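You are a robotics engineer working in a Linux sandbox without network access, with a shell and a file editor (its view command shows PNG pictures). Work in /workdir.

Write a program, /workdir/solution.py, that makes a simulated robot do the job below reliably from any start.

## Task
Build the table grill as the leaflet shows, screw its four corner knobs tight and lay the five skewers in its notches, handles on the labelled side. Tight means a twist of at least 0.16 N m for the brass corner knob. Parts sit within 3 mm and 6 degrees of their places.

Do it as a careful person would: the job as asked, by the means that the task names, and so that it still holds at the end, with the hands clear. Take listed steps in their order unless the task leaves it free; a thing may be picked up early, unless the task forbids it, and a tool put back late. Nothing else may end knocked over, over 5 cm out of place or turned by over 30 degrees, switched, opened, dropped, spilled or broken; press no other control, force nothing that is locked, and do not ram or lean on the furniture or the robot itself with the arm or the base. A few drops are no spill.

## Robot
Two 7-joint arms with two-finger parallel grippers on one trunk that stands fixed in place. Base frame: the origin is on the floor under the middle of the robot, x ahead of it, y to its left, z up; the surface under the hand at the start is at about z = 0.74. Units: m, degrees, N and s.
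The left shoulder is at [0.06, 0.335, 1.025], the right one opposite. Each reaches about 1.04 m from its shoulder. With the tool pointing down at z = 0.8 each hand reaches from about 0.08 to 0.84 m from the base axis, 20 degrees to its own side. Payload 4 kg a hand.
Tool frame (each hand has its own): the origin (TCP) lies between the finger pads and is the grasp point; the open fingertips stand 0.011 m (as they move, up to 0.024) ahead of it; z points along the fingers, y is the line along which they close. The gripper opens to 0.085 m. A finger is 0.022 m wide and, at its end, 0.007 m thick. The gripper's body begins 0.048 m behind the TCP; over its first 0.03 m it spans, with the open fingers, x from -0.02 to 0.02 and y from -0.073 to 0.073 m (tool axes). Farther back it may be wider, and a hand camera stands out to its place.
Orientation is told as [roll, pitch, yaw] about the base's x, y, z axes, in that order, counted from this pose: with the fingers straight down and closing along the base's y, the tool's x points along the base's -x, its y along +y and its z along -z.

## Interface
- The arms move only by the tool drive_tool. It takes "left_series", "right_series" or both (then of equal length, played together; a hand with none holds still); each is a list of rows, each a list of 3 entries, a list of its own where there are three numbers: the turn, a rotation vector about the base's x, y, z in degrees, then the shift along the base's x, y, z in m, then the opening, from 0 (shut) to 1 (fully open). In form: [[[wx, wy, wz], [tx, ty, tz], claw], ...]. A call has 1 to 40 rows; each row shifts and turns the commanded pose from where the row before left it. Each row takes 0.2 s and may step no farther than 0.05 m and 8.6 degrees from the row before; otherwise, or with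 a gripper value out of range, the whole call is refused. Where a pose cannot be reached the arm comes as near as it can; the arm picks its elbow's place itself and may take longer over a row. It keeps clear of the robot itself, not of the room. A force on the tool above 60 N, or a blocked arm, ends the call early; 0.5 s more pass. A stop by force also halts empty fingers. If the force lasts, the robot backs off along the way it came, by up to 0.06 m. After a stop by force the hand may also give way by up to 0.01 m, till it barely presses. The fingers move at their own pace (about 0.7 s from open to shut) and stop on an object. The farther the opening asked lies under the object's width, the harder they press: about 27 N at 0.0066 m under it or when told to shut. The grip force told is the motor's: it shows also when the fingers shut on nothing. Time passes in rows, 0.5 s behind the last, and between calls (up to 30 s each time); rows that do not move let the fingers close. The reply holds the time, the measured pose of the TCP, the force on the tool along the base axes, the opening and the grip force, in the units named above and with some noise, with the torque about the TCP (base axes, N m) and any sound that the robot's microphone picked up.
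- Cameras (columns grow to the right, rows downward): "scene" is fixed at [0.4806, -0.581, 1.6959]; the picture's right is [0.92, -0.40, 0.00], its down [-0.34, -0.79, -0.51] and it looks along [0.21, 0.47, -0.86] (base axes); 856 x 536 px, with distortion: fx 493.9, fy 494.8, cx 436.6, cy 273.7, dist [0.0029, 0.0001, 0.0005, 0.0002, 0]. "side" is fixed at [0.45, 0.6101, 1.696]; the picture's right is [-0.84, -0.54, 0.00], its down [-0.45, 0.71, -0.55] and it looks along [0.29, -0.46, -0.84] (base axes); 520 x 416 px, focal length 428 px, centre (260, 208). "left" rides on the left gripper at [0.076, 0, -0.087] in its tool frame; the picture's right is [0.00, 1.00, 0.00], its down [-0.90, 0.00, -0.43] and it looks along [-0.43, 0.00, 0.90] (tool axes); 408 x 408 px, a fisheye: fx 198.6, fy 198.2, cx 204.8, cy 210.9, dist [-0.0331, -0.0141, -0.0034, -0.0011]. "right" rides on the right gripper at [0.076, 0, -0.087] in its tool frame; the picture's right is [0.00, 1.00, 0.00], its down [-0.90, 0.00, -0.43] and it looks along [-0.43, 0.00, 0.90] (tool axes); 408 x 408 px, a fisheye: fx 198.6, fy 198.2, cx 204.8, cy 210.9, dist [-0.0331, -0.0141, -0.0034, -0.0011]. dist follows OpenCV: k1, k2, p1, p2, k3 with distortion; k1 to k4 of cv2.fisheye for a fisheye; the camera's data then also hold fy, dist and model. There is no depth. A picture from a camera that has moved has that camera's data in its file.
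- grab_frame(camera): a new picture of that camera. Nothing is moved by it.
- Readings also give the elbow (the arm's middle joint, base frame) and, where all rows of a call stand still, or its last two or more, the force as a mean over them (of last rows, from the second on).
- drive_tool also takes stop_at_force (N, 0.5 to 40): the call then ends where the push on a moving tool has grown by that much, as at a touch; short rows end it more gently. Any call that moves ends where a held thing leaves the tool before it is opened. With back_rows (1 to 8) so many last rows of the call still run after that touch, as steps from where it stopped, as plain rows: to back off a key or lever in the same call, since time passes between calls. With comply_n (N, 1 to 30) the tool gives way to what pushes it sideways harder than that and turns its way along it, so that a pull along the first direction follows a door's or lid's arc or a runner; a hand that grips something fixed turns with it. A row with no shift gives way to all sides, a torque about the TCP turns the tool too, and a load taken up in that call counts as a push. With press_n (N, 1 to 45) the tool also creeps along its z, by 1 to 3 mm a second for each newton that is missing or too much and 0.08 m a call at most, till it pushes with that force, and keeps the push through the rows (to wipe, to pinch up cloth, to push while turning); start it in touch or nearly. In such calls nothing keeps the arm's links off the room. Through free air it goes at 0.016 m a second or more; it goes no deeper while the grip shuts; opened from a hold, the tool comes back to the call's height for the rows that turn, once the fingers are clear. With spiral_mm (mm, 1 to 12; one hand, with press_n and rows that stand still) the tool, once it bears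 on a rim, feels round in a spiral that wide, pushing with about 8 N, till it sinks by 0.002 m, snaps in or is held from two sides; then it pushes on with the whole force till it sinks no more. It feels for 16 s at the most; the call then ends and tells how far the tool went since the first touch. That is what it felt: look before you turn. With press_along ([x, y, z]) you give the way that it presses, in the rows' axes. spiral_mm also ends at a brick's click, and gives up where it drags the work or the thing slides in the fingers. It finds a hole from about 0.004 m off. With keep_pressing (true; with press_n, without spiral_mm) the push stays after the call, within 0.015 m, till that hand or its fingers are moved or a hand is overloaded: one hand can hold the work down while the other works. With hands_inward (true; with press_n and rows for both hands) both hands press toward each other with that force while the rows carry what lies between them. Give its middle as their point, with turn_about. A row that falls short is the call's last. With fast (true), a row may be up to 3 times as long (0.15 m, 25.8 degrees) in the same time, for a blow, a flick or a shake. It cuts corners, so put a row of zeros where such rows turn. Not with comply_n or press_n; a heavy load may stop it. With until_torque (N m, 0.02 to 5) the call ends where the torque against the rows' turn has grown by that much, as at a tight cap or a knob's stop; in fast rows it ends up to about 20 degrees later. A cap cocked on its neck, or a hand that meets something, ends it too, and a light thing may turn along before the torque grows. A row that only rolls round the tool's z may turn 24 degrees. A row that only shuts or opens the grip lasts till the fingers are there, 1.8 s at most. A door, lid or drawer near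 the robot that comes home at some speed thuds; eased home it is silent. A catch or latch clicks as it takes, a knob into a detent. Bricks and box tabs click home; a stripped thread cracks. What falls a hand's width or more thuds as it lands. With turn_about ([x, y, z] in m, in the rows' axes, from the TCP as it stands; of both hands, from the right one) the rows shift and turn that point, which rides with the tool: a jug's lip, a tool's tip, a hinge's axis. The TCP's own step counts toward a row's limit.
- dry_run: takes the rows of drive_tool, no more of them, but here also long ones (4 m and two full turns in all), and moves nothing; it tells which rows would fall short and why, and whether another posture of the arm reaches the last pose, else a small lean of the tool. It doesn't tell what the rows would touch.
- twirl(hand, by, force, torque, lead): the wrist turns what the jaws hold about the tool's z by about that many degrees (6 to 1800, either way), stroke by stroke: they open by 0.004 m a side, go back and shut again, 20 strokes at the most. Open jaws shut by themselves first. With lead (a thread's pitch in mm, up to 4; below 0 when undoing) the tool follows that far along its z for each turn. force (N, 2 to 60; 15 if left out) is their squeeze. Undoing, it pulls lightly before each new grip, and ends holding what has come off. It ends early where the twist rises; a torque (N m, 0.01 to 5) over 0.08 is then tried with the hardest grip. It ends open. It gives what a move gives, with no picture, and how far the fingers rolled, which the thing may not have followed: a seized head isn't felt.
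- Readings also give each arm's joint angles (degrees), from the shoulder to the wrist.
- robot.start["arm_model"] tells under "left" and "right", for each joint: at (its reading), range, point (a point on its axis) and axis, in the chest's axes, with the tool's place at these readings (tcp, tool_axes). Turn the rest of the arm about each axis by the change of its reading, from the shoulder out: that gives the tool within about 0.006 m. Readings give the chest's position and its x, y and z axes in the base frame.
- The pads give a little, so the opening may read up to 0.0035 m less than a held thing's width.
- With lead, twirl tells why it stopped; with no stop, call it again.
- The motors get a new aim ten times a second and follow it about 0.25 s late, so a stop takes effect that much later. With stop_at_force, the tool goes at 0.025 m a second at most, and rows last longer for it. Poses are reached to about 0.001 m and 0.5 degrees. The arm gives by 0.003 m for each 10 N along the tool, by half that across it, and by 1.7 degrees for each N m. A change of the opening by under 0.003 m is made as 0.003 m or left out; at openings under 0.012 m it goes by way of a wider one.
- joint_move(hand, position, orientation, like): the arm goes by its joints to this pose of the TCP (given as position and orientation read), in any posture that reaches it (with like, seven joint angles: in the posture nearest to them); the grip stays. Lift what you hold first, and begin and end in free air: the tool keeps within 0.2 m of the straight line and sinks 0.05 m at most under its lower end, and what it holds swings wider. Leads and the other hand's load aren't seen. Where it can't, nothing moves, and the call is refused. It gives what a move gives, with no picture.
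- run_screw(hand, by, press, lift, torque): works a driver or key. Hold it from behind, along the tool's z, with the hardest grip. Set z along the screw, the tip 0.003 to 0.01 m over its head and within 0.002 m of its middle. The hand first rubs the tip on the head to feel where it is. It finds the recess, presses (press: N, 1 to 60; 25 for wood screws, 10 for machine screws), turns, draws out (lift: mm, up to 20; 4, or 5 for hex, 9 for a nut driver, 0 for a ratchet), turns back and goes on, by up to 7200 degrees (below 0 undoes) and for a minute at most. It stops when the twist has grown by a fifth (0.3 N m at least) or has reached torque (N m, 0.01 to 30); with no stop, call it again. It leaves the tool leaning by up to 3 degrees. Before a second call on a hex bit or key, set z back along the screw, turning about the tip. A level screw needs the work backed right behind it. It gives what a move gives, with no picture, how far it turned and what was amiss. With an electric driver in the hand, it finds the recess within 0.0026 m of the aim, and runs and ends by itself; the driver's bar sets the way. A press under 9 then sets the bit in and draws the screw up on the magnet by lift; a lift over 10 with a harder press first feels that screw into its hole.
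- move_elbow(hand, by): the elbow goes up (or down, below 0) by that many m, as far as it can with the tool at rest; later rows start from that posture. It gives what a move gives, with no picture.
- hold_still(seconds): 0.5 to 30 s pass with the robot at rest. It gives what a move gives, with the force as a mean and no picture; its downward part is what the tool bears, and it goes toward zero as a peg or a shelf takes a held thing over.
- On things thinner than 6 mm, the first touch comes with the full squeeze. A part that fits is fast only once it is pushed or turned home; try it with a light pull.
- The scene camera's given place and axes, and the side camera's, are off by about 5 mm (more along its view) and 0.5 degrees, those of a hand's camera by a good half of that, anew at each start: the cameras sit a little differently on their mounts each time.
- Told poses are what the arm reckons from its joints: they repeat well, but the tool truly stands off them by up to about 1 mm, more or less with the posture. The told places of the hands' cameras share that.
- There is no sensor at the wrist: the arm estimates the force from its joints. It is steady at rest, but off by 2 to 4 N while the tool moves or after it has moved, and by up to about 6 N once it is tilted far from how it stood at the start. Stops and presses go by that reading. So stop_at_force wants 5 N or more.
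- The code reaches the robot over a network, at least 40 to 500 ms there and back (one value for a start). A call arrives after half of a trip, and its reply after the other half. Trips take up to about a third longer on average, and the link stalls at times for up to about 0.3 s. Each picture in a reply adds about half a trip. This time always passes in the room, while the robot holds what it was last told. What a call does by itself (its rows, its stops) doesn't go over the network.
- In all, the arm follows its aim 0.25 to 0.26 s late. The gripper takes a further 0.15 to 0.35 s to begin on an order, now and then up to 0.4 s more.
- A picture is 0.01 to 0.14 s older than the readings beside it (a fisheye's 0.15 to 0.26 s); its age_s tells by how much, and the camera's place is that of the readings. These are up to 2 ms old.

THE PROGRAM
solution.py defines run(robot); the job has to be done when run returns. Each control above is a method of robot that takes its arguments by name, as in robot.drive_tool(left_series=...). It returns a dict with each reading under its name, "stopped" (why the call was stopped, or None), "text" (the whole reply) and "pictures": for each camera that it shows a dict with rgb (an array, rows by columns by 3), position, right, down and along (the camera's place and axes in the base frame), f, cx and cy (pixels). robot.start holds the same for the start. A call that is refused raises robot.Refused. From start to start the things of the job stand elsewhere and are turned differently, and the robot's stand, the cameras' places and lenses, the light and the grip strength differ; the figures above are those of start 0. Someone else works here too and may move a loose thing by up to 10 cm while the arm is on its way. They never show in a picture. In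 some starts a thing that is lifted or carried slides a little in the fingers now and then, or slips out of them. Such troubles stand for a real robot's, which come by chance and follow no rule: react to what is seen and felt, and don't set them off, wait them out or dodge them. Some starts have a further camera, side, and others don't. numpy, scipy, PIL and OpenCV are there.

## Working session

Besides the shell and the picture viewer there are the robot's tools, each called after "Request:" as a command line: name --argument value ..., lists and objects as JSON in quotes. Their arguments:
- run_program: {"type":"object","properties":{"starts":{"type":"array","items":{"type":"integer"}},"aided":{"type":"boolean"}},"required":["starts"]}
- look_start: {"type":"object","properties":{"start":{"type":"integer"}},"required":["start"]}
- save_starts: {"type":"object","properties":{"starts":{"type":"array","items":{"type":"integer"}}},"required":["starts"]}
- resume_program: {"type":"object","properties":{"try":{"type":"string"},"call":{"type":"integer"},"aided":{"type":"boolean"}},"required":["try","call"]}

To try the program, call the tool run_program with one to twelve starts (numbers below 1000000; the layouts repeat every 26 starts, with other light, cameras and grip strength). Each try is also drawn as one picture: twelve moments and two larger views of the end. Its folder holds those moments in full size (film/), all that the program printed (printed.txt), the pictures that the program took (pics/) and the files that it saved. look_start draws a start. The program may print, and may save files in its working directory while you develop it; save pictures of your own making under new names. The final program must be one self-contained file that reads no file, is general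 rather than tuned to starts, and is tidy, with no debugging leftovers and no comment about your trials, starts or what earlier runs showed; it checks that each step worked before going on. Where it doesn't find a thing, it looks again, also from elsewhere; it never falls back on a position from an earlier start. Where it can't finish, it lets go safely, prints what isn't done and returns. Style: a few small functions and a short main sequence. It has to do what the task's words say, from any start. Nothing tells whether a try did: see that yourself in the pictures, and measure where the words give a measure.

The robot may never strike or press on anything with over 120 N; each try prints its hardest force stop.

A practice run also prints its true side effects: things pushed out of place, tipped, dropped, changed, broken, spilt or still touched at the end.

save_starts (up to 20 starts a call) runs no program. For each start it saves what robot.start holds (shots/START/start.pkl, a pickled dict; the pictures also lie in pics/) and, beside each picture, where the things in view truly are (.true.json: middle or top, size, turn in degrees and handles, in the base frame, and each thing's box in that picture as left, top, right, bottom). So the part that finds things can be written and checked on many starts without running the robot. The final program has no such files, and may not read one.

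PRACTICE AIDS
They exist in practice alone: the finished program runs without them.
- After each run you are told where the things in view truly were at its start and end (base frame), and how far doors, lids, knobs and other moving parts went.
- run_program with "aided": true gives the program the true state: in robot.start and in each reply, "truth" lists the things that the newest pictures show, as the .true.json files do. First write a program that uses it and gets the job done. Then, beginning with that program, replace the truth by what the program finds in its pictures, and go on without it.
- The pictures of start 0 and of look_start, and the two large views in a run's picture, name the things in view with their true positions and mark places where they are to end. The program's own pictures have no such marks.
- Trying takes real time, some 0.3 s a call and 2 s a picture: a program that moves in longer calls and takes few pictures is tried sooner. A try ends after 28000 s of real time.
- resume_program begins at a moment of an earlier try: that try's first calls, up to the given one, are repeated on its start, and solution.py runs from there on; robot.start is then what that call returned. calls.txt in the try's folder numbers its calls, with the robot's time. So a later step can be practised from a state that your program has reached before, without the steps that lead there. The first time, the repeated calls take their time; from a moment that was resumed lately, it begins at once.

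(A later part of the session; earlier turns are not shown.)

```bash
cd /workdir && cat src/c_vision.py
```

```text
# ---------------------------------------------------------------- seeing

class View:
    """A picture of a hand's fisheye, with the layers of evidence that models are fitted to."""

    def __init__(self, picture, arm, others):
        self.rgb, self.arm = picture["rgb"], arm
        axes = np.transpose([picture["right"], picture["down"], picture["along"]])
        self.told = Pose(picture["position"], turn(rotvec(axes)))
        self.focal, self.centre = vec(picture["f"], picture["fy"]), vec(picture["cx"], picture["cy"])
        self.lens = [*picture["dist"][::-1], 1]
        self.size, self.correction, self.cache = len(self.rgb), Pose(), None
        self.open = np.zeros(self.rgb.shape[:2], np.uint8)
        cv2.circle(self.open, self.centre.astype(int).tolist(), int(0.975 * picture["f"]), 1, -1)
        own = finger_balls(arm.gap)
        self.blank(self.open, self.told @ MOUNT.inv() @ own[:, :3], own[:, 3] * 1.3 + 0.001)
        self.blank(self.open, others[:, :3], others[:, 3] * 1.2)

    @property
    def camera(self):
        return self.correction @ (self.told + self.arm.bias) @ self.arm.eye

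    def pixels(self, q):
        """Where points that are given in the camera's frame show."""
        r = np.sqrt(q[..., 0] ** 2 + q[..., 1] ** 2) + 1e-9
        theta = np.minimum(np.arctan2(r, q[..., 2]), 1.5)
        return q[..., :2] * (theta * np.polyval(self.lens, theta * theta) / r)[..., None] * self.focal + self.centre

    def project(self, points):
        return self.pixels(self.camera.inv() @ points)

    def index(self, pixels):
        whole = np.clip(pixels + 0.5, 0, self.size - 1).astype(int)
        return whole[..., 1] * self.size + whole[..., 0]

    def sees(self, points):
        return self.open.take(self.index(self.project(points))) > 0

    def blank(self, layer, centres, radii):
        q = self.camera.inv() @ centres
        for pixel, radius, depth in zip(self.pixels(q), self.focal[0] * radii / norm(q), unit(q)[:, 2]):
            if depth > 0.1:
                cv2.circle(layer, pixel.round().astype(int).tolist(), int(radius + 1), 0, -1)

    @property
    def layers(self):
        """For each colour how well the pixels have it, then how dark they are and which way their edges run."""
        if self.cache is None:
            rgb = cv2.GaussianBlur(self.rgb / self.arm.white, None, 0.6).astype(np.float32)
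            scale = rgb.max(2) + 0.05
            features = np.dstack([(rgb[..., 0] - rgb[..., 1]) / scale, (rgb[..., 1] - rgb[..., 2]) / scale, rgb.mean(2)])
            odds = np.array([(1 + (((features - mean) / spread) ** 2).sum(2) / 8) ** -5 for mean, spread in COLOURS.values()])
            slopes = cv2.Sobel(np.log(rgb + 0.1), -1, 1, 0) + 1j * cv2.Sobel(np.log(rgb + 0.1), -1, 0, 1)
            edge = (slopes ** 2).mean(2) / ((np.abs(slopes) ** 2).mean(2) + 0.08)
            odds /= odds.sum(0)
            stack = [*(1.7 * odds - 0.7), 1.7 * (odds[LAYER["wood"]] + odds[LAYER["handle"]]) - 0.7]
            stack += [0.7 - 1.7 * odds[LAYER["red"]], np.clip(2 - 4 * features[..., 2], -1, 1)]
            stack += [cv2.GaussianBlur(-part, None, 1.0) for part in (edge.real, edge.imag)] + [self.open]
            self.cache = (np.array(stack) * self.open * 127).astype(np.int8)
        return self.cache

    def unexplained(self, colour, things):
        """The layers, blank where these things may show that colour."""
        free = self.open.copy()
        for thing in things:
            if colour in (thing.kind.colour, *thing.kind.mimics):
                self.blank(free, thing.pose @ thing.kind.cover[:, :3], thing.kind.cover[:, 3])
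        return self.layers * free.view(np.int8)

    def patches(self, patches, poses, layers):
        """For each pose and patch: how large it shows, how well it has its colour, and whether it is in the picture."""
        poses = self.camera.inv() @ poses
        q = poses @ (patches[:, :3] * MM)
        at = self.index(self.pixels(q))
        facing = np.maximum(-dot(unit(q), patches[:, 3:6] @ np.swapaxes(poses.R, -1, -2)), 0)
        facing *= dot(q, q).reshape(-1, len(patches)).mean(0) / dot(q, q)
        return facing / 127, layers.take(at + patches[:, 6].astype(int) * self.size ** 2), layers[LAYER["open"]].take(at)

    def agreement(self, kind, poses, layers, screens=None):
        """For each pose, how many square millimetres of the picture speak for it, and the most that could."""
        def in_sight(points):
            return 1 if screens is None else ~screens.hide(poses @ points, self.camera.p)

        facing, coloured, shown = self.patches(kind.patches, poses, layers)
        facing *= in_sight(kind.patches[:, :3] * MM)
        score, full, seen = dot(facing, coloured), dot(facing, shown), self.camera.inv() @ poses
        if kind.line_width:
            pixels = self.pixels(seen @ kind.line_points)
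            way = unit(self.pixels(seen @ (kind.line_points + 1e-4 * kind.line_steps)) - pixels)
            at, length = self.index(pixels), kind.line_width * norm(kind.line_steps) * in_sight(kind.line_points + MM * Z)
            runs = (layers[LAYER["along"]].take(at) * (way[..., 0] ** 2 - way[..., 1] ** 2)
                    + layers[LAYER["askew"]].take(at) * 2 * way[..., 0] * way[..., 1])
            score, full = score + runs @ length / 127, full + 0.6 * layers[LAYER["open"]].take(at) @ length / 127
        return score, full


class Edges:
    """A model's edge points in one view: how a twist moves them across themselves, and the picture's slope there."""
    steps = np.arange(-10, 10.01, 0.25)

    def __init__(self, view, kind, pose, solids):
        points, a, b = np.moveaxis(kind.edges, 1, 0)
        eye = pose.inv() @ view.camera.p
        faces_a, faces_b = dot(eye - points, a) > 0, dot(eye - points, b) > 0
        keep = view.sees(pose @ points) & ((faces_a != faces_b) | (faces_a & (dot(a, b) < 0.7) & (not kind.outline_only)))
        keep[keep] = ~kind.edge_solids.hide(points[keep], eye)
        keep[keep] = ~solids.hide(pose @ points[keep], view.camera.p)
        points, way = points[keep], unit(np.cross(a, b)[keep])
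        pixels = view.project(pose @ points)
        along = unit(view.project(pose @ (points + 1e-4 * way)) - pixels)
        across = along[:, ::-1] * (1, -1)
        lines = pixels[:, None] + self.steps[:, None] * across[:, None]
        image = (view.rgb / view.arm.white) @ kind.channel
        profile = sum(map_coordinates(image, (lines + k * along[:, None]).T[::-1], order=1).T for k in (-1, 0, 1)) / 3
        self.slope = np.pad(np.abs(profile[:, 6:] - profile[:, :-6]), ((0, 0), (3, 3)))
        per_mm = np.stack([dot(view.project(pose @ (points + 1e-5 * e)) - pixels, across) * 100 for e in np.eye(3)], 1)
        self.moves = np.hstack([per_mm, np.cross(points, per_mm) * np.radians(1) / MM])
        self.sway = -twists_about(pose.inv() @ view.camera).T

    def fit(self, twists):
        """How much slope lies under the edges after each of these twists."""
        every = np.arange(0, len(self.slope), 1 + len(self.slope) // 300)
        at = np.clip((twists @ self.moves[every].T - self.steps[0]) * 4 + 0.5, 0, len(self.steps) - 1).astype(int)
        return np.sqrt(np.minimum(self.slope[every], 0.3))[np.arange(len(every)), at].sum(-1)

    def match(self, twist):
        """For each point, the way to the edge that is nearest after a twist, and how much that edge counts."""
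        before, peak, after = self.slope[:, :-2], self.slope[:, 1:-1], self.slope[:, 2:]
        miss = self.steps[1:-1] - (self.moves @ twist)[:, None]
        merit = (peak > after) * (peak >= before) * np.sqrt(peak) * np.exp(-miss ** 2 / 2)
        best = np.arange(len(merit)), merit.argmax(1)
        offset = self.steps[best[1] + 1] + (0.125 * (before - after) / (before + after - 2 * peak - 1e-9))[best].clip(-0.2, 0.2)
        return offset, np.minimum(peak[best] / 0.12, 1) ** 2 * np.maximum(1 - (miss[best] / 1.6) ** 2, 0) ** 2

    def pull(self, twist, wobble):
        """Normal equations for the twist onto the nearest edges, weakened by what the arm's reckoning may be off by."""
        offset, weight = self.match(twist)
        H, b, A = self.moves.T * weight @ self.moves, self.moves.T @ (weight * offset), self.sway * wobble
        soften = np.linalg.inv(np.eye(6) + H @ A @ A.T)
        return soften @ H, soften @ b


WOBBLE = vec(0.4, 0.4, 0.4, 0.08, 0.08, 0.08)


def consensus(edges, scatter):
    """The twist that puts most edge points on edges, by a search that narrows down on its best trials."""
    random = np.random.default_rng(0)
    best, whiten = np.zeros((1, 6)), np.linalg.inv(scatter)
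    for _ in range(8):
        trials = np.vstack([best, best[random.integers(len(best), size=400)] + random.normal(size=(400, len(scatter))) @ scatter])
        merit = sum(e.fit(trials) for e in edges) * (1 - 0.002 * norm(trials @ whiten) ** 2)
        best = trials[np.argsort(-merit)[:12]]
        scatter = (best - best.mean(0)) * 0.2
    return best[0]


def fit_edges(kind, pose, views, solids, spread, wobble=WOBBLE, about=Pose()):
    """The pose near the given one at which the edges match."""
    start, scatter = pose, (spread[:, None] + 0.01) * twists_about(about)
    stiffness = np.linalg.inv(scatter.T @ scatter)
    for scale in (1, 0.3):
        edges = [Edges(view, kind, pose, solids) for view in views]
        twist = consensus(edges, scatter * scale)
        for _ in range(4):
            H, b = map(sum, zip(*[e.pull(twist, wobble) for e in edges]))
            twist = np.linalg.solve(H + stiffness, b + stiffness @ pose.twist_to(start))
        pose = pose.nudged(twist)
    return pose


def edge_share(kind, pose, views, solids):
    """How many of a model's edge points lie on edges in the pictures; it tends to a middling share where few show."""
    weights = np.concatenate([Edges(view, kind, pose, solids).match(np.zeros(6))[1] for view in views])
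    return (weights.sum() + 4) / (len(weights) + 10)


def calibrate(arm, pose, views, solids):
    """Finds how an arm's camera sits on its mount, and gives the pan's pose as that arm reckons it."""
    stiffness = np.diag(vec(9, 9, 0.5, 0.05, 0.05, 3, 3, 3, 3, 0.3, 0.3, 0.3) ** -2)
    for scale in (4, 1.5, 0.5):
        prior = stiffness @ np.concatenate([pose.twist_to(levelled(pose)), arm.eye.twist_to(Pose())])
        edges = [Edges(view, PAN, pose, solids) for view in views]
        links = [np.hstack([np.eye(6), e.sway]) for e in edges]
        twists = [consensus([e], scale * np.diag((1, 1, 1, 0.1, 0.1, 0.25))) for e in edges]
        for _ in range(4):
            pulls = [e.pull(twist, WOBBLE) for e, twist in zip(edges, twists)]
            H, b = sum(A.T @ p[0] @ A for A, p in zip(links, pulls)), sum(A.T @ p[1] for A, p in zip(links, pulls))
            change = np.linalg.solve(H + stiffness, b + prior)
            twists = [A @ change for A in links]
        pose, arm.eye = pose.nudged(change[:6]), arm.eye.nudged(change[6:])
    return pose


def levelled(pose):
    return Pose((*pose.p[:2], TABLE), turn(Z, np.degrees(np.arctan2(pose.x[1], pose.x[0]))))


def table_colour(views):
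    points = grid(np.arange(0.55, 1, 0.02), np.arange(-0.5, 0.5, 0.02), [TABLE])
    rgb = np.vstack([v.rgb.reshape(-1, 3)[v.index(v.project(points[v.sees(points)]))] for v in views]) + 1.0
    tint = np.log(rgb / rgb.mean(1, keepdims=True))
    return np.median(rgb[norm(tint - np.median(tint, axis=0)) < 0.06], axis=0)


LIKELY, SURE = 0.5, 0.85     # merits


class Evidence:
    """Some views in which one kind of thing is looked for, leaving out what other things account for."""

    def __init__(self, kind, views, others):
        self.kind, self.views, self.solids = kind, views, solids_of(others)
        self.layers = {view: view.unexplained(kind.colour, others) for view in views}
        self.rivals = solids_of([thing for thing in others if thing.kind is kind])

    def focus(self, point, count=5):
        """Keeps to the nearest of the views that show a point."""
        points = point + np.vstack([np.eye(2, 3), -np.eye(2, 3)]) * self.kind.spot_size * MM / 2
        hidden = {v: (~v.sees(points) | self.solids.hide(points, v.camera.p)).mean() for v in self.layers}
        ranked = sorted(hidden, key=lambda v: norm(v.camera.p - point) + hidden[v] / 2)
        self.views = ([v for v in ranked if hidden[v] < 0.7] or ranked)[:count]
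        return self

    def tally(self, poses, screens=None):
        return map(sum, zip(*[view.agreement(self.kind, poses, self.layers[view], screens) for view in self.views]))

    def scores(self, poses):
        score, full = self.tally(poses)
        height = (poses @ self.kind.corners)[..., 2].min(-1) - TABLE
        unlikely = 30 * np.maximum(-height, 0) + 8 * np.clip(height, 0, 0.003) + np.clip(height, 0, 0.08)
        return score - self.kind.loose * unlikely * full

    def share(self, pose, unseen=0.0):
        """How much of what could speak for a pose does so; it tends to a given value where little is to be seen."""
        (score, full), vague = self.tally(pose, self.solids), 0.1 * len(self.views) * self.kind.mean_size
        return (score + unseen * vague) / (full + vague)

    def merit(self, pose, unseen=0.0):
        """How well edges and colours bear out a pose: about 1 for a thing that is there, under a half for none."""
        if self.kind is PAN:
            return 2 * self.share(pose)
        return edge_share(self.kind, pose, self.views, self.solids) + 0.5 * self.share(pose, unseen)

    def credit(self, pose):
        """The merit of a pose, less what speaks against it: floating in the air, or having the place of another."""
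        if self.rivals.distances(pose @ self.kind.spot).min() < 0:
            return 0.0
        gap = 0 if self.kind is PAN else self.solids.gaps(pose, self.kind.hull).min(initial=1)
        return self.focus(pose @ self.kind.spot).merit(pose) - 30 * max(gap - 0.006, 0)

    def best_twin(self, pose):
        """Of the poses that have one outline, the one that bears the marks in their places and rests on something."""
        kind, merits = self.kind, []
        if len(kind.twins) == 1:
            return pose
        for twin in pose @ kind.twins:
            points, solids = twin @ (kind.marks[:, :3] * MM), Solids.join([self.solids, kind.edge_solids.at(twin)])
            merit = 0
            for view in self.views:
                facing, coloured, _ = view.patches(kind.marks, twin, view.layers)
                merit += (facing * coloured) @ ~solids.hide(points, view.camera.p) / norm(kind.marks[:, 3:6]).sum()
            gap = self.solids.distances(points).min()
            hovers = np.clip(gap, 0.003, 0.013) * (kind is END_WALL and abs(twin.z[2]) < 0.95)
            merits.append(merit + 100 * min(gap + 0.004, 0) - 40 * hovers + 0.1 * twin.z[2])
        return pose @ kind.twins[np.argmax(merits)]

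    def refit(self, expected, spread, about, wobble=WOBBLE, others=()):
        """The best of the fits that begin at an expected pose, at where the colours lead from it, and at others."""
        starts = [(expected, 0), (self.climb(expected[None], spread, about=about), 0.04), *others]
        fits = [fit_edges(self.kind, start, self.views, self.solids, spread + 0.3 * (spread > 0), wobble, about) for start, _ in starts]
        merits = [self.merit(fit) - handicap for fit, (_, handicap) in zip(fits, starts)]
        if others: note(2, 'merits', self.kind.name, np.argmax(merits), ' '.join('%.2f' % m for m in (merits if len(merits) < 12 else merits[:4] + [max(merits[4:28]), max(merits[28:])])))  #dev
        return fits[np.argmax(merits)]

    def sharpened(self, pose, scale=0.5):
        """A roughly known pose made precise, and turned the right way round."""
        kind = self.kind
        return self.best_twin(self.refit(pose, scale * kind.spread, Pose(kind.spot), others=kind.lookalikes(pose)))

    def trial(self, starts, spread=None, rounds=16):
        """A pose that the colours lead to from some starts, set right by the edges."""
        kind, pose = self.kind, self.climb(starts, spread, rounds)
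        return pose if kind is PAN else fit_edges(kind, pose, self.views, self.solids, kind.spread / 2, about=Pose(kind.spot))

    def blobs(self, places, count):
        """The free points of a level grid, at the kind's heights, where most views show its colour."""
        kind, step = self.kind, norm(places[0, 1] - places[0, 0])
        points = np.array([places + Z * height * MM for height in kind.heights])
        votes = voters = 0
        for view, layers in self.layers.items():
            at, weight = view.index(view.project(points)), (0.35 / norm(points - view.camera.p)) ** 3
            votes, voters = votes + weight * layers[LAYER[kind.colour]].take(at), voters + weight * layers[LAYER["open"]].take(at)
        share = np.array([cv2.GaussianBlur(level, None, kind.spot_size * MM / step / 3) for level in votes / (voters + 127)])
        found = []
        while len(found) < count and share.max() > -0.3:
            point = points.reshape(-1, 3)[share.argmax()]
            share[norm((points - point)[..., :2]) < 0.012 + kind.spot_size * MM / 2] = -1
            if self.solids.distances(point).min(initial=0) > -0.01:
                found.append(point)
        return found

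    def climb(self, starts, spread=None, rounds=16, about=None):
        """A random search from the best of some starts, by twists along the axes of a frame on the thing."""
        random, about = np.random.default_rng(0), Pose(self.kind.spot) if about is None else about
        poses, scores = starts, self.scores(starts)
        for i in range(rounds):
            best = poses[np.argsort(-scores)[:max(1, 8 - i)]] @ about
            twists = random.normal(size=(len(best), 160 // len(best), 6)) * 0.85 ** i
            twists *= (random.random(twists.shape) < 0.6) * (np.arange(twists.shape[1]) > 0)[:, None]
            trials = best[:, None].nudged(twists * (self.kind.spread if spread is None else spread)) @ about.inv()
            scores = self.scores(trials)
            poses, scores = trials[np.arange(len(best)), scores.argmax(1)], scores.max(1)
        return poses[0]

    def search(self, blob):
        """The best pose of the kind around a blob."""
        kind = self.kind
        self.focus(blob)
        turns = Pose.join([spun(Z, kind.yaws) @ tilt for tilt in kind.tilts])
        shifts = [0 * X] if kind.spot_size < 30 else grid((-0.02, 0, 0.02), (-0.02, 0, 0.02), [0])
        return self.trial(Pose.join([turns @ Pose(-kind.spot) + blob + shift for shift in shifts]))


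class Thing:
    def __init__(self, kind, pose):
        self.kind, self.pose = kind, pose
        self.seat = None     # the place in the grill that it has taken
        self.tries = 0       # how often it has been gone for

    @property
    def middle(self):
        return self.pose @ self.kind.spot

    @property
    def solids(self):
        return self.kind.solids.at(self.pose)


def solids_of(things):
    return Solids.join([Solids(Pose([-Z]), np.zeros((1, 3)))] + [thing.solids for thing in things])


def level_grid(frame, xs, ys, step=0.005):
    xs, ys = np.arange(*xs, step), np.arange(*ys, step)
    return (frame @ grid(xs, ys, [0])).reshape(len(xs), len(ys), 3)


def discover(kind, views, known, places, count, guesses=()):
    """Up to so many new things of a kind, the clearest first; guesses are poses that are tried before all others."""
    evidence, found, tried = Evidence(kind, views, known), [], []
    trials = [evidence.focus(pose @ kind.spot).trial(pose[None], 0.2 * kind.spread, 8) for pose in guesses]
    while len(found) < count:
        credits = [evidence.credit(pose) for pose in trials]
        if max(credits, default=0) < SURE:
            blobs = [b for b in evidence.blobs(places, count - len(found) + 2) if all(norm(b - old) > 0.01 for old in tried)]
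            tried, trials = tried + blobs, trials + [evidence.search(blob) for blob in blobs]
            credits = [evidence.credit(pose) for pose in trials]
        note(2, kind.name, ' '.join('%.2f' % c for c in np.sort(credits)[::-1][:7]))  #dev
        if max(credits, default=0) < LIKELY:
            break
        best = trials.pop(np.argmax(credits))
        found.append(Thing(kind, best if kind is PAN else evidence.focus(best @ kind.spot).sharpened(best)))
        evidence = Evidence(kind, views, known + found)
    return found
```

```bash
cd /workdir && cat src/d_arms.py src/e_shop.py
```

```text
# ---------------------------------------------------------------- the arms

UPPER_ARM, FOREARM, WRIST = 0.4208, 0.3143, 0.3094
REACH = 0.728
CLEAR_HEIGHT = TABLE + 0.18


def hand_down(p, facing, lean=0.0, toward=0.0):
    """The fingers down but for a lean toward one compass direction, with the camera on the side of another."""
    return Pose(p, turn(turn(Z, toward) @ -Y, lean) @ turn(Z, facing) @ turn(X, 180))


class Arm:
    def __init__(self, robot, state, name):
        self.robot, self.state, self.name = robot, state, name
        self.side = 1 if name == "left" else -1
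        self.shoulder = state["chest position"] + vec(0.06, 0.335 * self.side, 0)
        self.home = hand_down((0.42, 0.45 * self.side, 1.05), 0)
        self.opening = min(self.gap, OPEN)
        self.eye, self.bias, self.white = Pose(), 0 * X, None
        self.load, self.grasp, self.plan = None, None, None
        self.hold = None     # the tool's pose, as the arm reckons it, in the load's frame

    def read(self, key):
        return self.state[f"{self.name}_{key}"]

    @property
    def pose(self):
        R = Rotation.from_euler("xyz", self.read("orientation"), degrees=True).as_matrix()
        return Pose(self.read("position") + self.bias, R @ turn(Y, 180))

    @property
    def gap(self):
        return float(self.read("finger_gap"))

    @property
    def balls(self):
        """The hand with what it holds, in the tool frame."""
        balls = hand_balls(round(self.gap, 3))
        if self.load is None:
            return balls
        hull = self.load.kind.hull
        return np.vstack([balls, np.c_[self.hold.inv() @ hull[:, :3], hull[:, 3]]])

    @property
    def body(self):
        """Balls that fill the hand and the arm where they are now."""
        balls, pose, elbow = hand_balls(round(self.gap, 3)), self.pose, self.read("elbow")
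        links = np.vstack([np.linspace(pose.back(WRIST).p, elbow, 7), np.linspace(elbow, self.shoulder, 8)])
        return np.vstack([np.c_[pose @ balls[:, :3], balls[:, 3]], np.c_[links, np.full(15, 0.065)]])

    def posture(self, poses):
        """For tool poses, with the elbow up and a little out: the reach to the wrist, and in degrees
        the wrist's bend, the forearm's roll and the hand's whole twist against the elbow's hinge."""
        way = poses.back(WRIST).p - self.shoulder
        reach, way = norm(way), unit(way)
        hinge, length = unit(np.cross(Z + 0.2 * self.side * Y, way)), np.clip(reach, 0.2, 0.734)[..., None]
        ahead = (UPPER_ARM ** 2 - FOREARM ** 2 + length ** 2) / (2 * length)
        forearm = unit((length - ahead) * way - np.sqrt(UPPER_ARM ** 2 - ahead ** 2) * np.cross(way, hinge))
        roll = np.degrees(np.arctan2(dot(hinge, poses.z), dot(np.cross(hinge, forearm), poses.z)))
        hinge = hinge - (forearm + poses.z) * (dot(hinge, poses.z) / (1 + dot(forearm, poses.z)))[..., None]
        return reach, angle(forearm, poses.z), roll, np.degrees(np.arctan2(-dot(hinge, poses.x), -dot(hinge, poses.y)))

    def strain(self, poses):
        """How awkward tool poses are for this arm; endless where it can't take them."""
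        reach, bend, roll, twist = self.posture(poses)
        wrist, spin = poses.back(WRIST).p, np.abs(twist) + 0.6 * np.abs(roll)
        able = (reach < REACH) & (reach > 0.3) & (bend < 106) & (bend > 20) & (spin < 155)
        able &= (wrist[..., 0] > 0.25) & (wrist[..., 1] * self.side > -0.2) & (wrist[..., 2] > TABLE + 0.1)
        cost = 2 * np.exp((reach - REACH) / 0.012) + np.exp((bend - 106) / 8) + np.exp((30 - bend) / 8)
        return np.where(able, cost + 1.5 * np.exp((spin - 155) / 15), np.inf)

    def eased(self, pose):
        """A pose drawn in toward the shoulder as far as it takes to make it an easy one."""
        pulls = np.linspace(0, 0.2, 21)
        poses = pose + pulls[:, None] * unit((self.shoulder - pose.back(WRIST).p) * (1, 1, 0))
        return poses[(self.strain(poses) + 30 * pulls).argmin()]

    def between(self, start, end, t, twist):
        """Poses on the way from one with that twist: the wrist goes straight, and the hand turns the way it is free to."""
        tilt = unit(np.cross(start.z, end.z)) * angle(start.z, end.z)
        roll = rotvec((turn(tilt) @ start.R).T @ end.R)[2]
        roll += 360 * np.round((self.posture(end)[3] - twist - roll) / 360)
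        R = turn(tilt, t) @ start.R @ turn(Z, t * roll)
        return Pose(start.back(WRIST).p + t[:, None] * (end.back(WRIST).p - start.back(WRIST).p), R).back(-WRIST)

    def path(self, targets, step=0.048, spin=8.4):
        joints = self.read("joint angles")
        chain, twist, t = [self.pose[None]], self.side * (joints[4] + joints[6]), np.linspace(0, 1, 81)
        for target in targets:
            poses = self.between(chain[-1][-1], target, t, twist)
            steps, reach = poses[:-1].twist_to(poses[1:]), self.posture(poses)[0]
            elbow = np.sqrt(np.maximum(UPPER_ARM + FOREARM - reach, 0)) / 0.06
            need = np.max([norm(steps[:, :3]) * MM / step, norm(steps[:, 3:]) / spin, np.abs(np.diff(elbow))], axis=0)
            gone = np.cumsum(np.r_[0, need + 1e-6])
            ticks = np.interp(np.linspace(0, gone[-1], int(gone[-1]) + 2), gone, t)
            chain.append(self.between(chain[-1][-1], target, ticks[1:], twist))
            twist = self.posture(target)[3]
        return Pose.join(chain)

    def rows(self, path, rest=0):
        claw = min(self.opening / OPEN, 1.0)
        steps = [[rotvec(b.R @ a.R.T).tolist(), (b.p - a.p).tolist(), claw] for a, b in zip(path[:-1], path[1:])]
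        return steps + [[[0, 0, 0], [0, 0, 0], claw]] * rest

    def call(self, control, **arguments):
        try:
            reply = getattr(self.robot, control)(**arguments)
        except self.robot.Refused as refusal:
            raise Trouble(f"{control} was refused: {refusal}")
        self.state.update(reply)
        return reply

    def drive(self, rows, **options):
        """Tells whether a touch or a twist, if one was asked for, ended the rows early."""
        for i in range(0, len(rows), 40):
            reply = self.call("drive_tool", **{f"{self.name}_series": rows[i:i + 40]}, **options)
            stopped = reply["stopped"]
            if self.load is not None and self.opening == 0 and ("left the tool" in str(stopped) or self.gap < 0.4 * self.grasp.width):
                self.load.pose = self.pose @ self.hold.inv()
                thing, self.load = self.load, None
                raise Slip(thing)
            if "force" in str(stopped) and not options:
                raise Trouble(f"the {self.name} hand struck something: {stopped}")
            if "out of reach" in reply["text"] or (stopped and not options):
                note(0, 'stuck', self.name, stopped, self.read('position'), self.read('orientation'), self.read('joint angles'), self.read('force'), reply['text'][:500].replace('\n', ' '))  #dev
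                raise Stuck(f"the {self.name} arm stopped short: {stopped or 'out of reach'}")
            if stopped:
                return True
        return False

    def move(self, *targets, step=0.048, spin=8.4, rest=0, **options):
        return self.drive(self.rows(self.path(targets, step, spin), rest), **options)

    def settle(self, target):
        """Comes to rest at a pose close by, taking out what the arm falls short of it."""
        for _ in range(3):
            self.move(target, step=0.01, spin=3, rest=1)
            if norm(self.pose.twist_to(target) * (1, 1, 1, 2, 2, 2)) < 0.4:
                return

    def open_to(self, opening):
        self.opening = opening
        self.drive(self.rows(self.pose[None], 1))

    def raised(self, pose, height=CLEAR_HEIGHT):
        balls = self.balls
        return self.eased(pose + Z * max(height - ((pose @ balls[:, :3])[:, 2] - balls[:, 3]).min(), 0))

    def detours(self, target):
        """Lists of poses by way of which a target may be reached: the plain ones, then some drawn by lot."""
        start, random = self.pose, np.random.default_rng(0)
        up, down, direct = self.raised(start), self.raised(target), self.path([target], 0.02, 2)
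        middle = direct[len(direct) // 2]
        hub = Pose((min(middle.p[0], 0.55), *middle.p[1:]), turn(np.cross(middle.z, -Z), 50) @ middle.R)
        yield from ([], [up], [down], [up, down], [up, self.raised(hub, CLEAR_HEIGHT + 0.05), down])
        for i in range(24):
            out, into = (end.back(random.choice((0, 0.05))) + random.uniform(0, 0.12) * Z for end in (start, target))
            height = CLEAR_HEIGHT + random.uniform(0, 0.08)
            high = (out, hub + random.normal(0, 0.06, 3), into) if i % 2 else (out, into)
            yield [out, *(self.raised(pose, height) for pose in high), into]

    def route(self, target, solids):
        """The first way to a pose that keeps well clear of these solids and of the joints' ends, else the clearest."""
        ways = []
        for vias in self.detours(target):
            poses = self.path(vias + [target], 0.02, 8)
            reach, bend = self.posture(poses)[:2]
            gaps, gone = solids.clearance(poses, self.balls), np.cumsum(norm(np.diff(poses.p, axis=0, prepend=poses.p[:1])))
            wanted = np.minimum(np.minimum(gaps[0] + 0.15 * gone, gaps[-1] + 0.15 * (gone[-1] - gone)), 0.03)
            if gaps.min() > min(0.004, gaps[0] - 0.001, gaps[-1] - 0.001) and reach.max() < max(reach[0], reach[-1], REACH) + 0.002:
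                ways.append(((gaps - wanted).min() - 0.02 * (bend.max() > 112), vias))
                if ways[-1][0] > -0.003 - 0.001 * len(ways):
                    break
        if not ways:
            raise NoWay(f"no clear way for the {self.name} arm")
        slack, vias = max(ways, key=lambda way: way[0])
        note(2, 'travel', self.name, len(ways), len(vias), '%.3f' % slack)  #dev
        return [via for via in vias for _ in range(2)] + [target]

    def travel(self, target, solids):
        """Goes to a pose; where the arm sticks it tries more slowly, and at last from a fresh posture."""
        for attempt, pace in enumerate((1, 0.5, 0.6)):
            try:
                if attempt == 2:
                    self.unwind()
                self.move(*self.route(target, solids), step=0.048 * pace, spin=8.4 * pace, rest=1)
                return self.lift_elbow()
            except Stuck:
                if attempt == 2 or norm(self.read("force")) > 15:
                    raise

    def unwind(self):
        """Goes by the joints to an easy posture, high above where the hand is."""
        facing = np.degrees(np.arctan2(self.pose.x[1], self.pose.x[0])).clip(-60, 60)
        goal = self.raised(hand_down(self.pose.p, facing), CLEAR_HEIGHT + 0.1)
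        orientation = Rotation.from_matrix(goal.R @ turn(Y, 180)).as_euler("xyz", degrees=True)
        self.call("joint_move", hand=self.name, position=goal.p.tolist(), orientation=orientation.tolist(), like=[0, 40, 0, 75, 0, 65, 0])

    def lift_elbow(self):
        way = unit(self.pose.back(WRIST).p - self.shoulder)
        if angle(np.cross(way, self.read("elbow") - self.shoulder), np.cross(way, Z + 0.2 * self.side * Y)) > 50:
            note(1, 'elbow', self.name, self.read("elbow"))  #dev
            self.call("move_elbow", hand=self.name, by=0.25)


# ---------------------------------------------------------------- keeping track of the table

def all_vantages():
    """Tool poses from which the camera sees the origin, the directions it then looks in, and what each costs."""
    rows = grid((0.18, 0.23, 0.29), range(0, 360, 30), (35, 52, 70), range(0, 360, 30), range(4))
    distance, bearing, dip, spin, aim = rows.T
    sight = turn(Z, bearing) @ turn(Y, 90 + dip)
    offsets = turn([(-14, 0, 0), (-14, 28, 0), (-14, -28, 0), (-35, 0, 0)])[aim.astype(int)]
    tools = Pose(-distance[:, None] * sight[..., 2], sight @ turn(Z, spin) @ offsets) @ MOUNT.inv()
    return tools, sight[..., 2], 8 * distance + 0.25 * (aim > 0) + (angle(tools.z, -Z) / 65) ** 4


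VANTAGES, SIGHTS, VANTAGE_COSTS = all_vantages()
# Camera places and facings for the left hand; the right one mirrors them.
SURVEYS = (((0.56, 0.52, 30), (0.80, 0.46, 10), (0.78, 0.20, -15), (0.54, 0.16, -30), (0.52, 0.36, -100)),
           ((0.50, 0.62, -40), (0.72, 0.60, -90), (0.82, 0.32, 70), (0.68, 0.30, 120), (0.62, 0.02, 60), (0.50, 0.22, 20)))
PAN_VIEWS = ((-125, 25, -90), (-70, 35, -80), (-20, 25, -20), (20, 40, 30), (65, 22, 10))


class Shop:
    """The robot and what it knows of the things on the table."""

    def __init__(self, robot):
        state = dict(robot.start)
        self.arms = [Arm(robot, state, name) for name in ("left", "right")]
        self.things, self.pan, self.bench = [], None, None
        self.pan_home, self.pan_goal = None, None
        self.lost = []       # where things were last seen that are to be looked for
        self.turned, self.tight = collections.Counter(), set()     # by the knobs' seats
        self.oriented = self.started = self.checked = False
        self.random = np.random.default_rng(1)

    def other(self, arm):
        return self.arms[arm is self.arms[0]]

    def besides(self, *things):
        return [thing for thing in self.things if thing not in things]

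    @property
    def grill(self):
        return [thing for thing in self.things if thing is self.pan or thing.seat is not None]

    def loose(self, kind):
        return [thing for thing in self.things if thing.kind is kind and thing.seat is None]

    def occupant(self, seat):
        return next((thing for thing in self.things if thing.seat is seat), None)

    def forget(self, thing):
        """Notes that a thing has to be looked for."""
        if thing is self.pan:
            self.oriented = False
        elif thing in self.things:
            self.things.remove(thing)
            self.lost.append(thing.middle)

    def obstacles(self, arm):
        return Solids.join([solids_of(self.besides(arm.load)), Solids.of_balls(self.other(arm).body + (0, 0, 0, 0.02))])

    def go(self, arm, target):
        arm.travel(target, self.obstacles(arm))

    def park(self, arm):
        if norm(arm.pose.p - arm.home.p) > 0.02:
            self.go(arm, arm.home)

    def look(self, arm):
        picture = arm.call("grab_frame", camera=arm.name)["pictures"][arm.name]
        keep_picture(self, arm, picture)  #dev
        return View(picture, arm, self.other(arm).body)

    def look_from(self, arm, tool):
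        self.go(arm, arm.eased(tool))
        return self.look(arm)

    def go_to_see(self, arm, points, taste, subject=None):
        """Takes the camera to the best free place to see these points from; taste is a cost for each line of sight."""
        tools, now = VANTAGES + points.mean(0), arm.pose
        cost = VANTAGE_COSTS + arm.strain(tools) + taste + norm(tools.p - now.p) + angle(tools.z, now.z) / 150
        cost += np.abs(arm.posture(tools)[3] - arm.posture(now)[3]) / 200 + 0.2 * self.random.random(len(cost))
        cost += 4 * (angle((tools @ MOUNT).inv() @ points, Z) > 52).mean(1)
        obstacles, fingers, options = self.obstacles(arm), Solids.of_balls(finger_balls(arm.opening)), []
        screens = Solids.join([solids_of(self.besides(subject)), Solids.of_balls(self.other(arm).body)])
        for i in np.argsort(cost)[:800]:
            if not np.isfinite(cost[i]) or sum(option[0] < cost[i] for option in options) >= 3:
                break
            if obstacles.gaps(tools[i], arm.balls).min(initial=1) > 0.03:
                hidden = screens.hide(points, (tools[i] @ MOUNT).p) | fingers.hide(tools[i].inv() @ points, MOUNT.p)
                options.append((cost[i] + 4 * hidden.mean(), i))
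        for _, i in sorted(options)[:4]:
            with contextlib.suppress(NoWay):
                return self.go(arm, tools[i])
        raise Trouble(f"no place for the {arm.name} camera")

    def views_of(self, arm, points, count=2, subject=None):
        """Pictures of some points from directions that differ well."""
        views = []
        for _ in range(count):
            taste = sum(3 * np.exp(-(angle(SIGHTS, points.mean(0) - view.camera.p) / 45) ** 2) for view in views)
            self.go_to_see(arm, points, taste, subject)
            views.append(self.look(arm))
        return views

    def survey(self, stations):
        views = []
        for arm in self.arms:
            self.park(self.other(arm))
            arm.opening = 0
            for x, y, facing in stations:
                tool = hand_down(0 * X, arm.side * facing, 25, arm.side * np.clip(facing, -40, 40))
                views.append(self.look_from(arm, tool + (vec(x, arm.side * y, 1.06) - (tool @ MOUNT).p)))
            if arm.white is None:
                arm.white = table_colour([view for view in views if view.arm is arm])
        return views

    def pan_views(self, arm):
        self.park(self.other(arm))
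        views = []
        for facing, lean, toward in PAN_VIEWS:
            tool = hand_down(0 * X, arm.side * facing, lean, arm.side * toward)
            tool += self.pan.pose.p + 0.05 * Z - tool @ MOUNT @ vec(0, -0.035, 0.248)
            views.append(self.look_from(arm, tool + Z * max(TABLE + 0.175 - tool.p[2], 0)))
        return views

    def find_pan(self):
        """Finds the pan, and by it the cameras' seats on their mounts; gives the views that it has taken."""
        views = []
        for stations in SURVEYS:
            views += self.survey(stations)
            if found := discover(PAN, views, [], level_grid(Pose(TABLE * Z), (0.45, 1), (-0.4, 0.4)), 1):
                break
        else:
            raise Trouble("the pan is not to be seen")
        if self.pan is None:
            self.things, self.pan = found, found[0]
        self.place_pan(found[0].pose)
        poses, others = {}, solids_of(self.besides(self.pan))
        for arm in self.arms[::-1]:
            views += self.pan_views(arm)
            poses[arm] = calibrate(arm, self.pan.pose, [view for view in views if view.arm is arm], others)
        self.place_pan(levelled(Pose(*(np.mean([getattr(p, part) for p in poses.values()], axis=0) for part in "pR"))))
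        for arm, pose in poses.items():
            arm.bias = arm.bias + self.pan.pose.p - pose.p
        return views

    def get_bearings(self):
        views = self.find_pan()
        if self.bench is None:
            self.pan_home = self.pan_goal = self.pan.pose
            self.find_furniture(views)
        self.find_parts(views)
        if any(self.missing(kind) for kind in PARTS):
            self.find_parts(views + self.survey(SURVEYS[1]))
        self.oriented = True

    def find_furniture(self, views):
        starts = Pose(self.pan.pose.p + grid(np.arange(-0.12, 0.13, 0.012), np.arange(-0.12, 0.13, 0.012), [0]))
        self.bench = Thing(BENCH, Evidence(BENCH, views, self.things).climb(starts))
        places = self.bench.pose @ grid(np.arange(0.13, 0.3, 0.015), np.arange(-0.2, 0.21, 0.015), [0])
        starts = Pose.join([Pose(places, turn(Z, yaw)) @ LEAFLET.upright for yaw in (-8, 0, 8)])
        leaflet = Evidence(LEAFLET, views, self.things).focus(places.mean(0) + 0.1 * Z, 8).climb(starts)
        self.things += [self.bench, Thing(LEAFLET, leaflet)]

    def missing(self, kind):
        return len(kind.seats) - sum(thing.kind is kind for thing in self.things)

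    def find_parts(self, views, places=None):
        for kind in PARTS:
            if self.missing(kind):
                homes = [self.bench.pose @ home for home in kind.homes if places is None]
                homes += [self.pan.pose @ seat for seat in kind.seats if self.occupant(seat) is None and self.started]
                area = level_grid(self.bench.pose, (-0.24, 0.4), (-0.61, 0.61)) if places is None else places
                found = discover(kind, views, self.things, area, self.missing(kind), homes)
                self.things += found
                for thing in found: judge(self, thing, 'found')  #dev

    def look_around(self, point, count):
        arm, centre = self.arms[int(point[1] < 0)], vec(*point[:2], TABLE)
        self.park(self.other(arm))
        arm.opening = 0
        return self.views_of(arm, centre + grid((-0.04, 0.04), (-0.04, 0.04), [0.05]), count)

    def search_around(self, point):
        """Looks for missing parts near a point, then all over the table, then round the grill, then from elsewhere."""
        views = self.look_around(point, 3)
        self.find_parts(views, level_grid(Pose((*point[:2], TABLE)), (-0.15, 0.15), (-0.15, 0.15), 0.004))
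        corners = self.pan.pose @ grid((-0.09, 0.09), (-0.13, 0.13), [0])
        for more in (lambda: self.survey(SURVEYS[0]), lambda: [view for at in corners for view in self.look_around(at, 2)],
                     lambda: self.survey(SURVEYS[1])):
            if any(self.missing(kind) for kind in PARTS):
                views += more()
                self.find_parts(views)

    def refine(self, thing, views, scale=0.5):
        """Fits a thing to fresh views, the last of which too has to bear it out."""
        kind, others = thing.kind, self.besides(thing)
        evidence = Evidence(kind, views, others)
        pose = evidence.sharpened(thing.pose, scale)
        merit, latest = evidence.merit(pose), Evidence(kind, views[-1:], others).merit(pose, 0.4)
        if min(merit - 0.05, latest) < LIKELY:
            note(0, 'gone', thing.kind.name, '%.2f %.2f' % (merit, latest), (thing.pose @ kind.spot * 1000).round())  #dev
            raise Gone(thing)
        thing.pose = kind.like(pose, thing.pose)
        judge(self, thing, 'refined %.2f %.2f' % (merit, latest))  #dev

    def inspect(self, arm, thing):
        self.park(self.other(arm))
        return self.views_of(arm, thing.pose @ thing.kind.landmarks, 2, thing)

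    def place_pan(self, pose):
        step = pose @ self.pan.pose.inv()
        for thing in self.grill:
            thing.pose = step @ thing.pose

    def register(self, views):
        """Follows the pan, and sets each view right by where it shows the pan."""
        others = solids_of(self.besides(self.pan))
        pose = fit_edges(PAN, self.pan.pose, views, others, vec(1.5, 1.5, 0.1, 0.02, 0.02, 0.6))
        self.place_pan(levelled(pose))
        for view in views:
            seen = fit_edges(PAN, self.pan.pose, [view], others, vec(0.4, 0.4, 0.4, 0.05, 0.05, 0.1), 0 * WOBBLE)
            view.correction = self.pan.pose @ seen.inv()
        share = edge_share(PAN, self.pan.pose, views, others)
        judge(self, self.pan, 'pan %.2f' % share, 2)  #dev
        if share < (0.4 if len(self.grill) < 4 else 0.15):
            raise Gone(self.pan)

    def see_load(self, arm, views, scale=1.0):
        """Finds how the part sits between the fingers, which leave it free only to slide along their pads."""
        thing, kind, hold, tool = arm.load, arm.load.kind, arm.grasp.hold, views[0].correction @ arm.pose
        evidence = Evidence(kind, views, [other for other in self.besides(thing) if other.kind.colour == kind.colour])
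        evidence.solids = solids_of(self.besides(thing))
        pose = evidence.refit(tool @ hold.inv(), scale * kind.slide, hold, 0.2 * WOBBLE)
        slid = hold.twist_to(pose.inv() @ tool)
        thing.pose, arm.hold = pose, pose.inv() @ arm.pose
        arm.grasp = arm.grasp._replace(hold=hold.nudged(slid * IN_PADS))
        note(1, 'slid', slid, '%.2f' % evidence.merit(pose))  #dev
        judge(self, thing, 'held')  #dev
```

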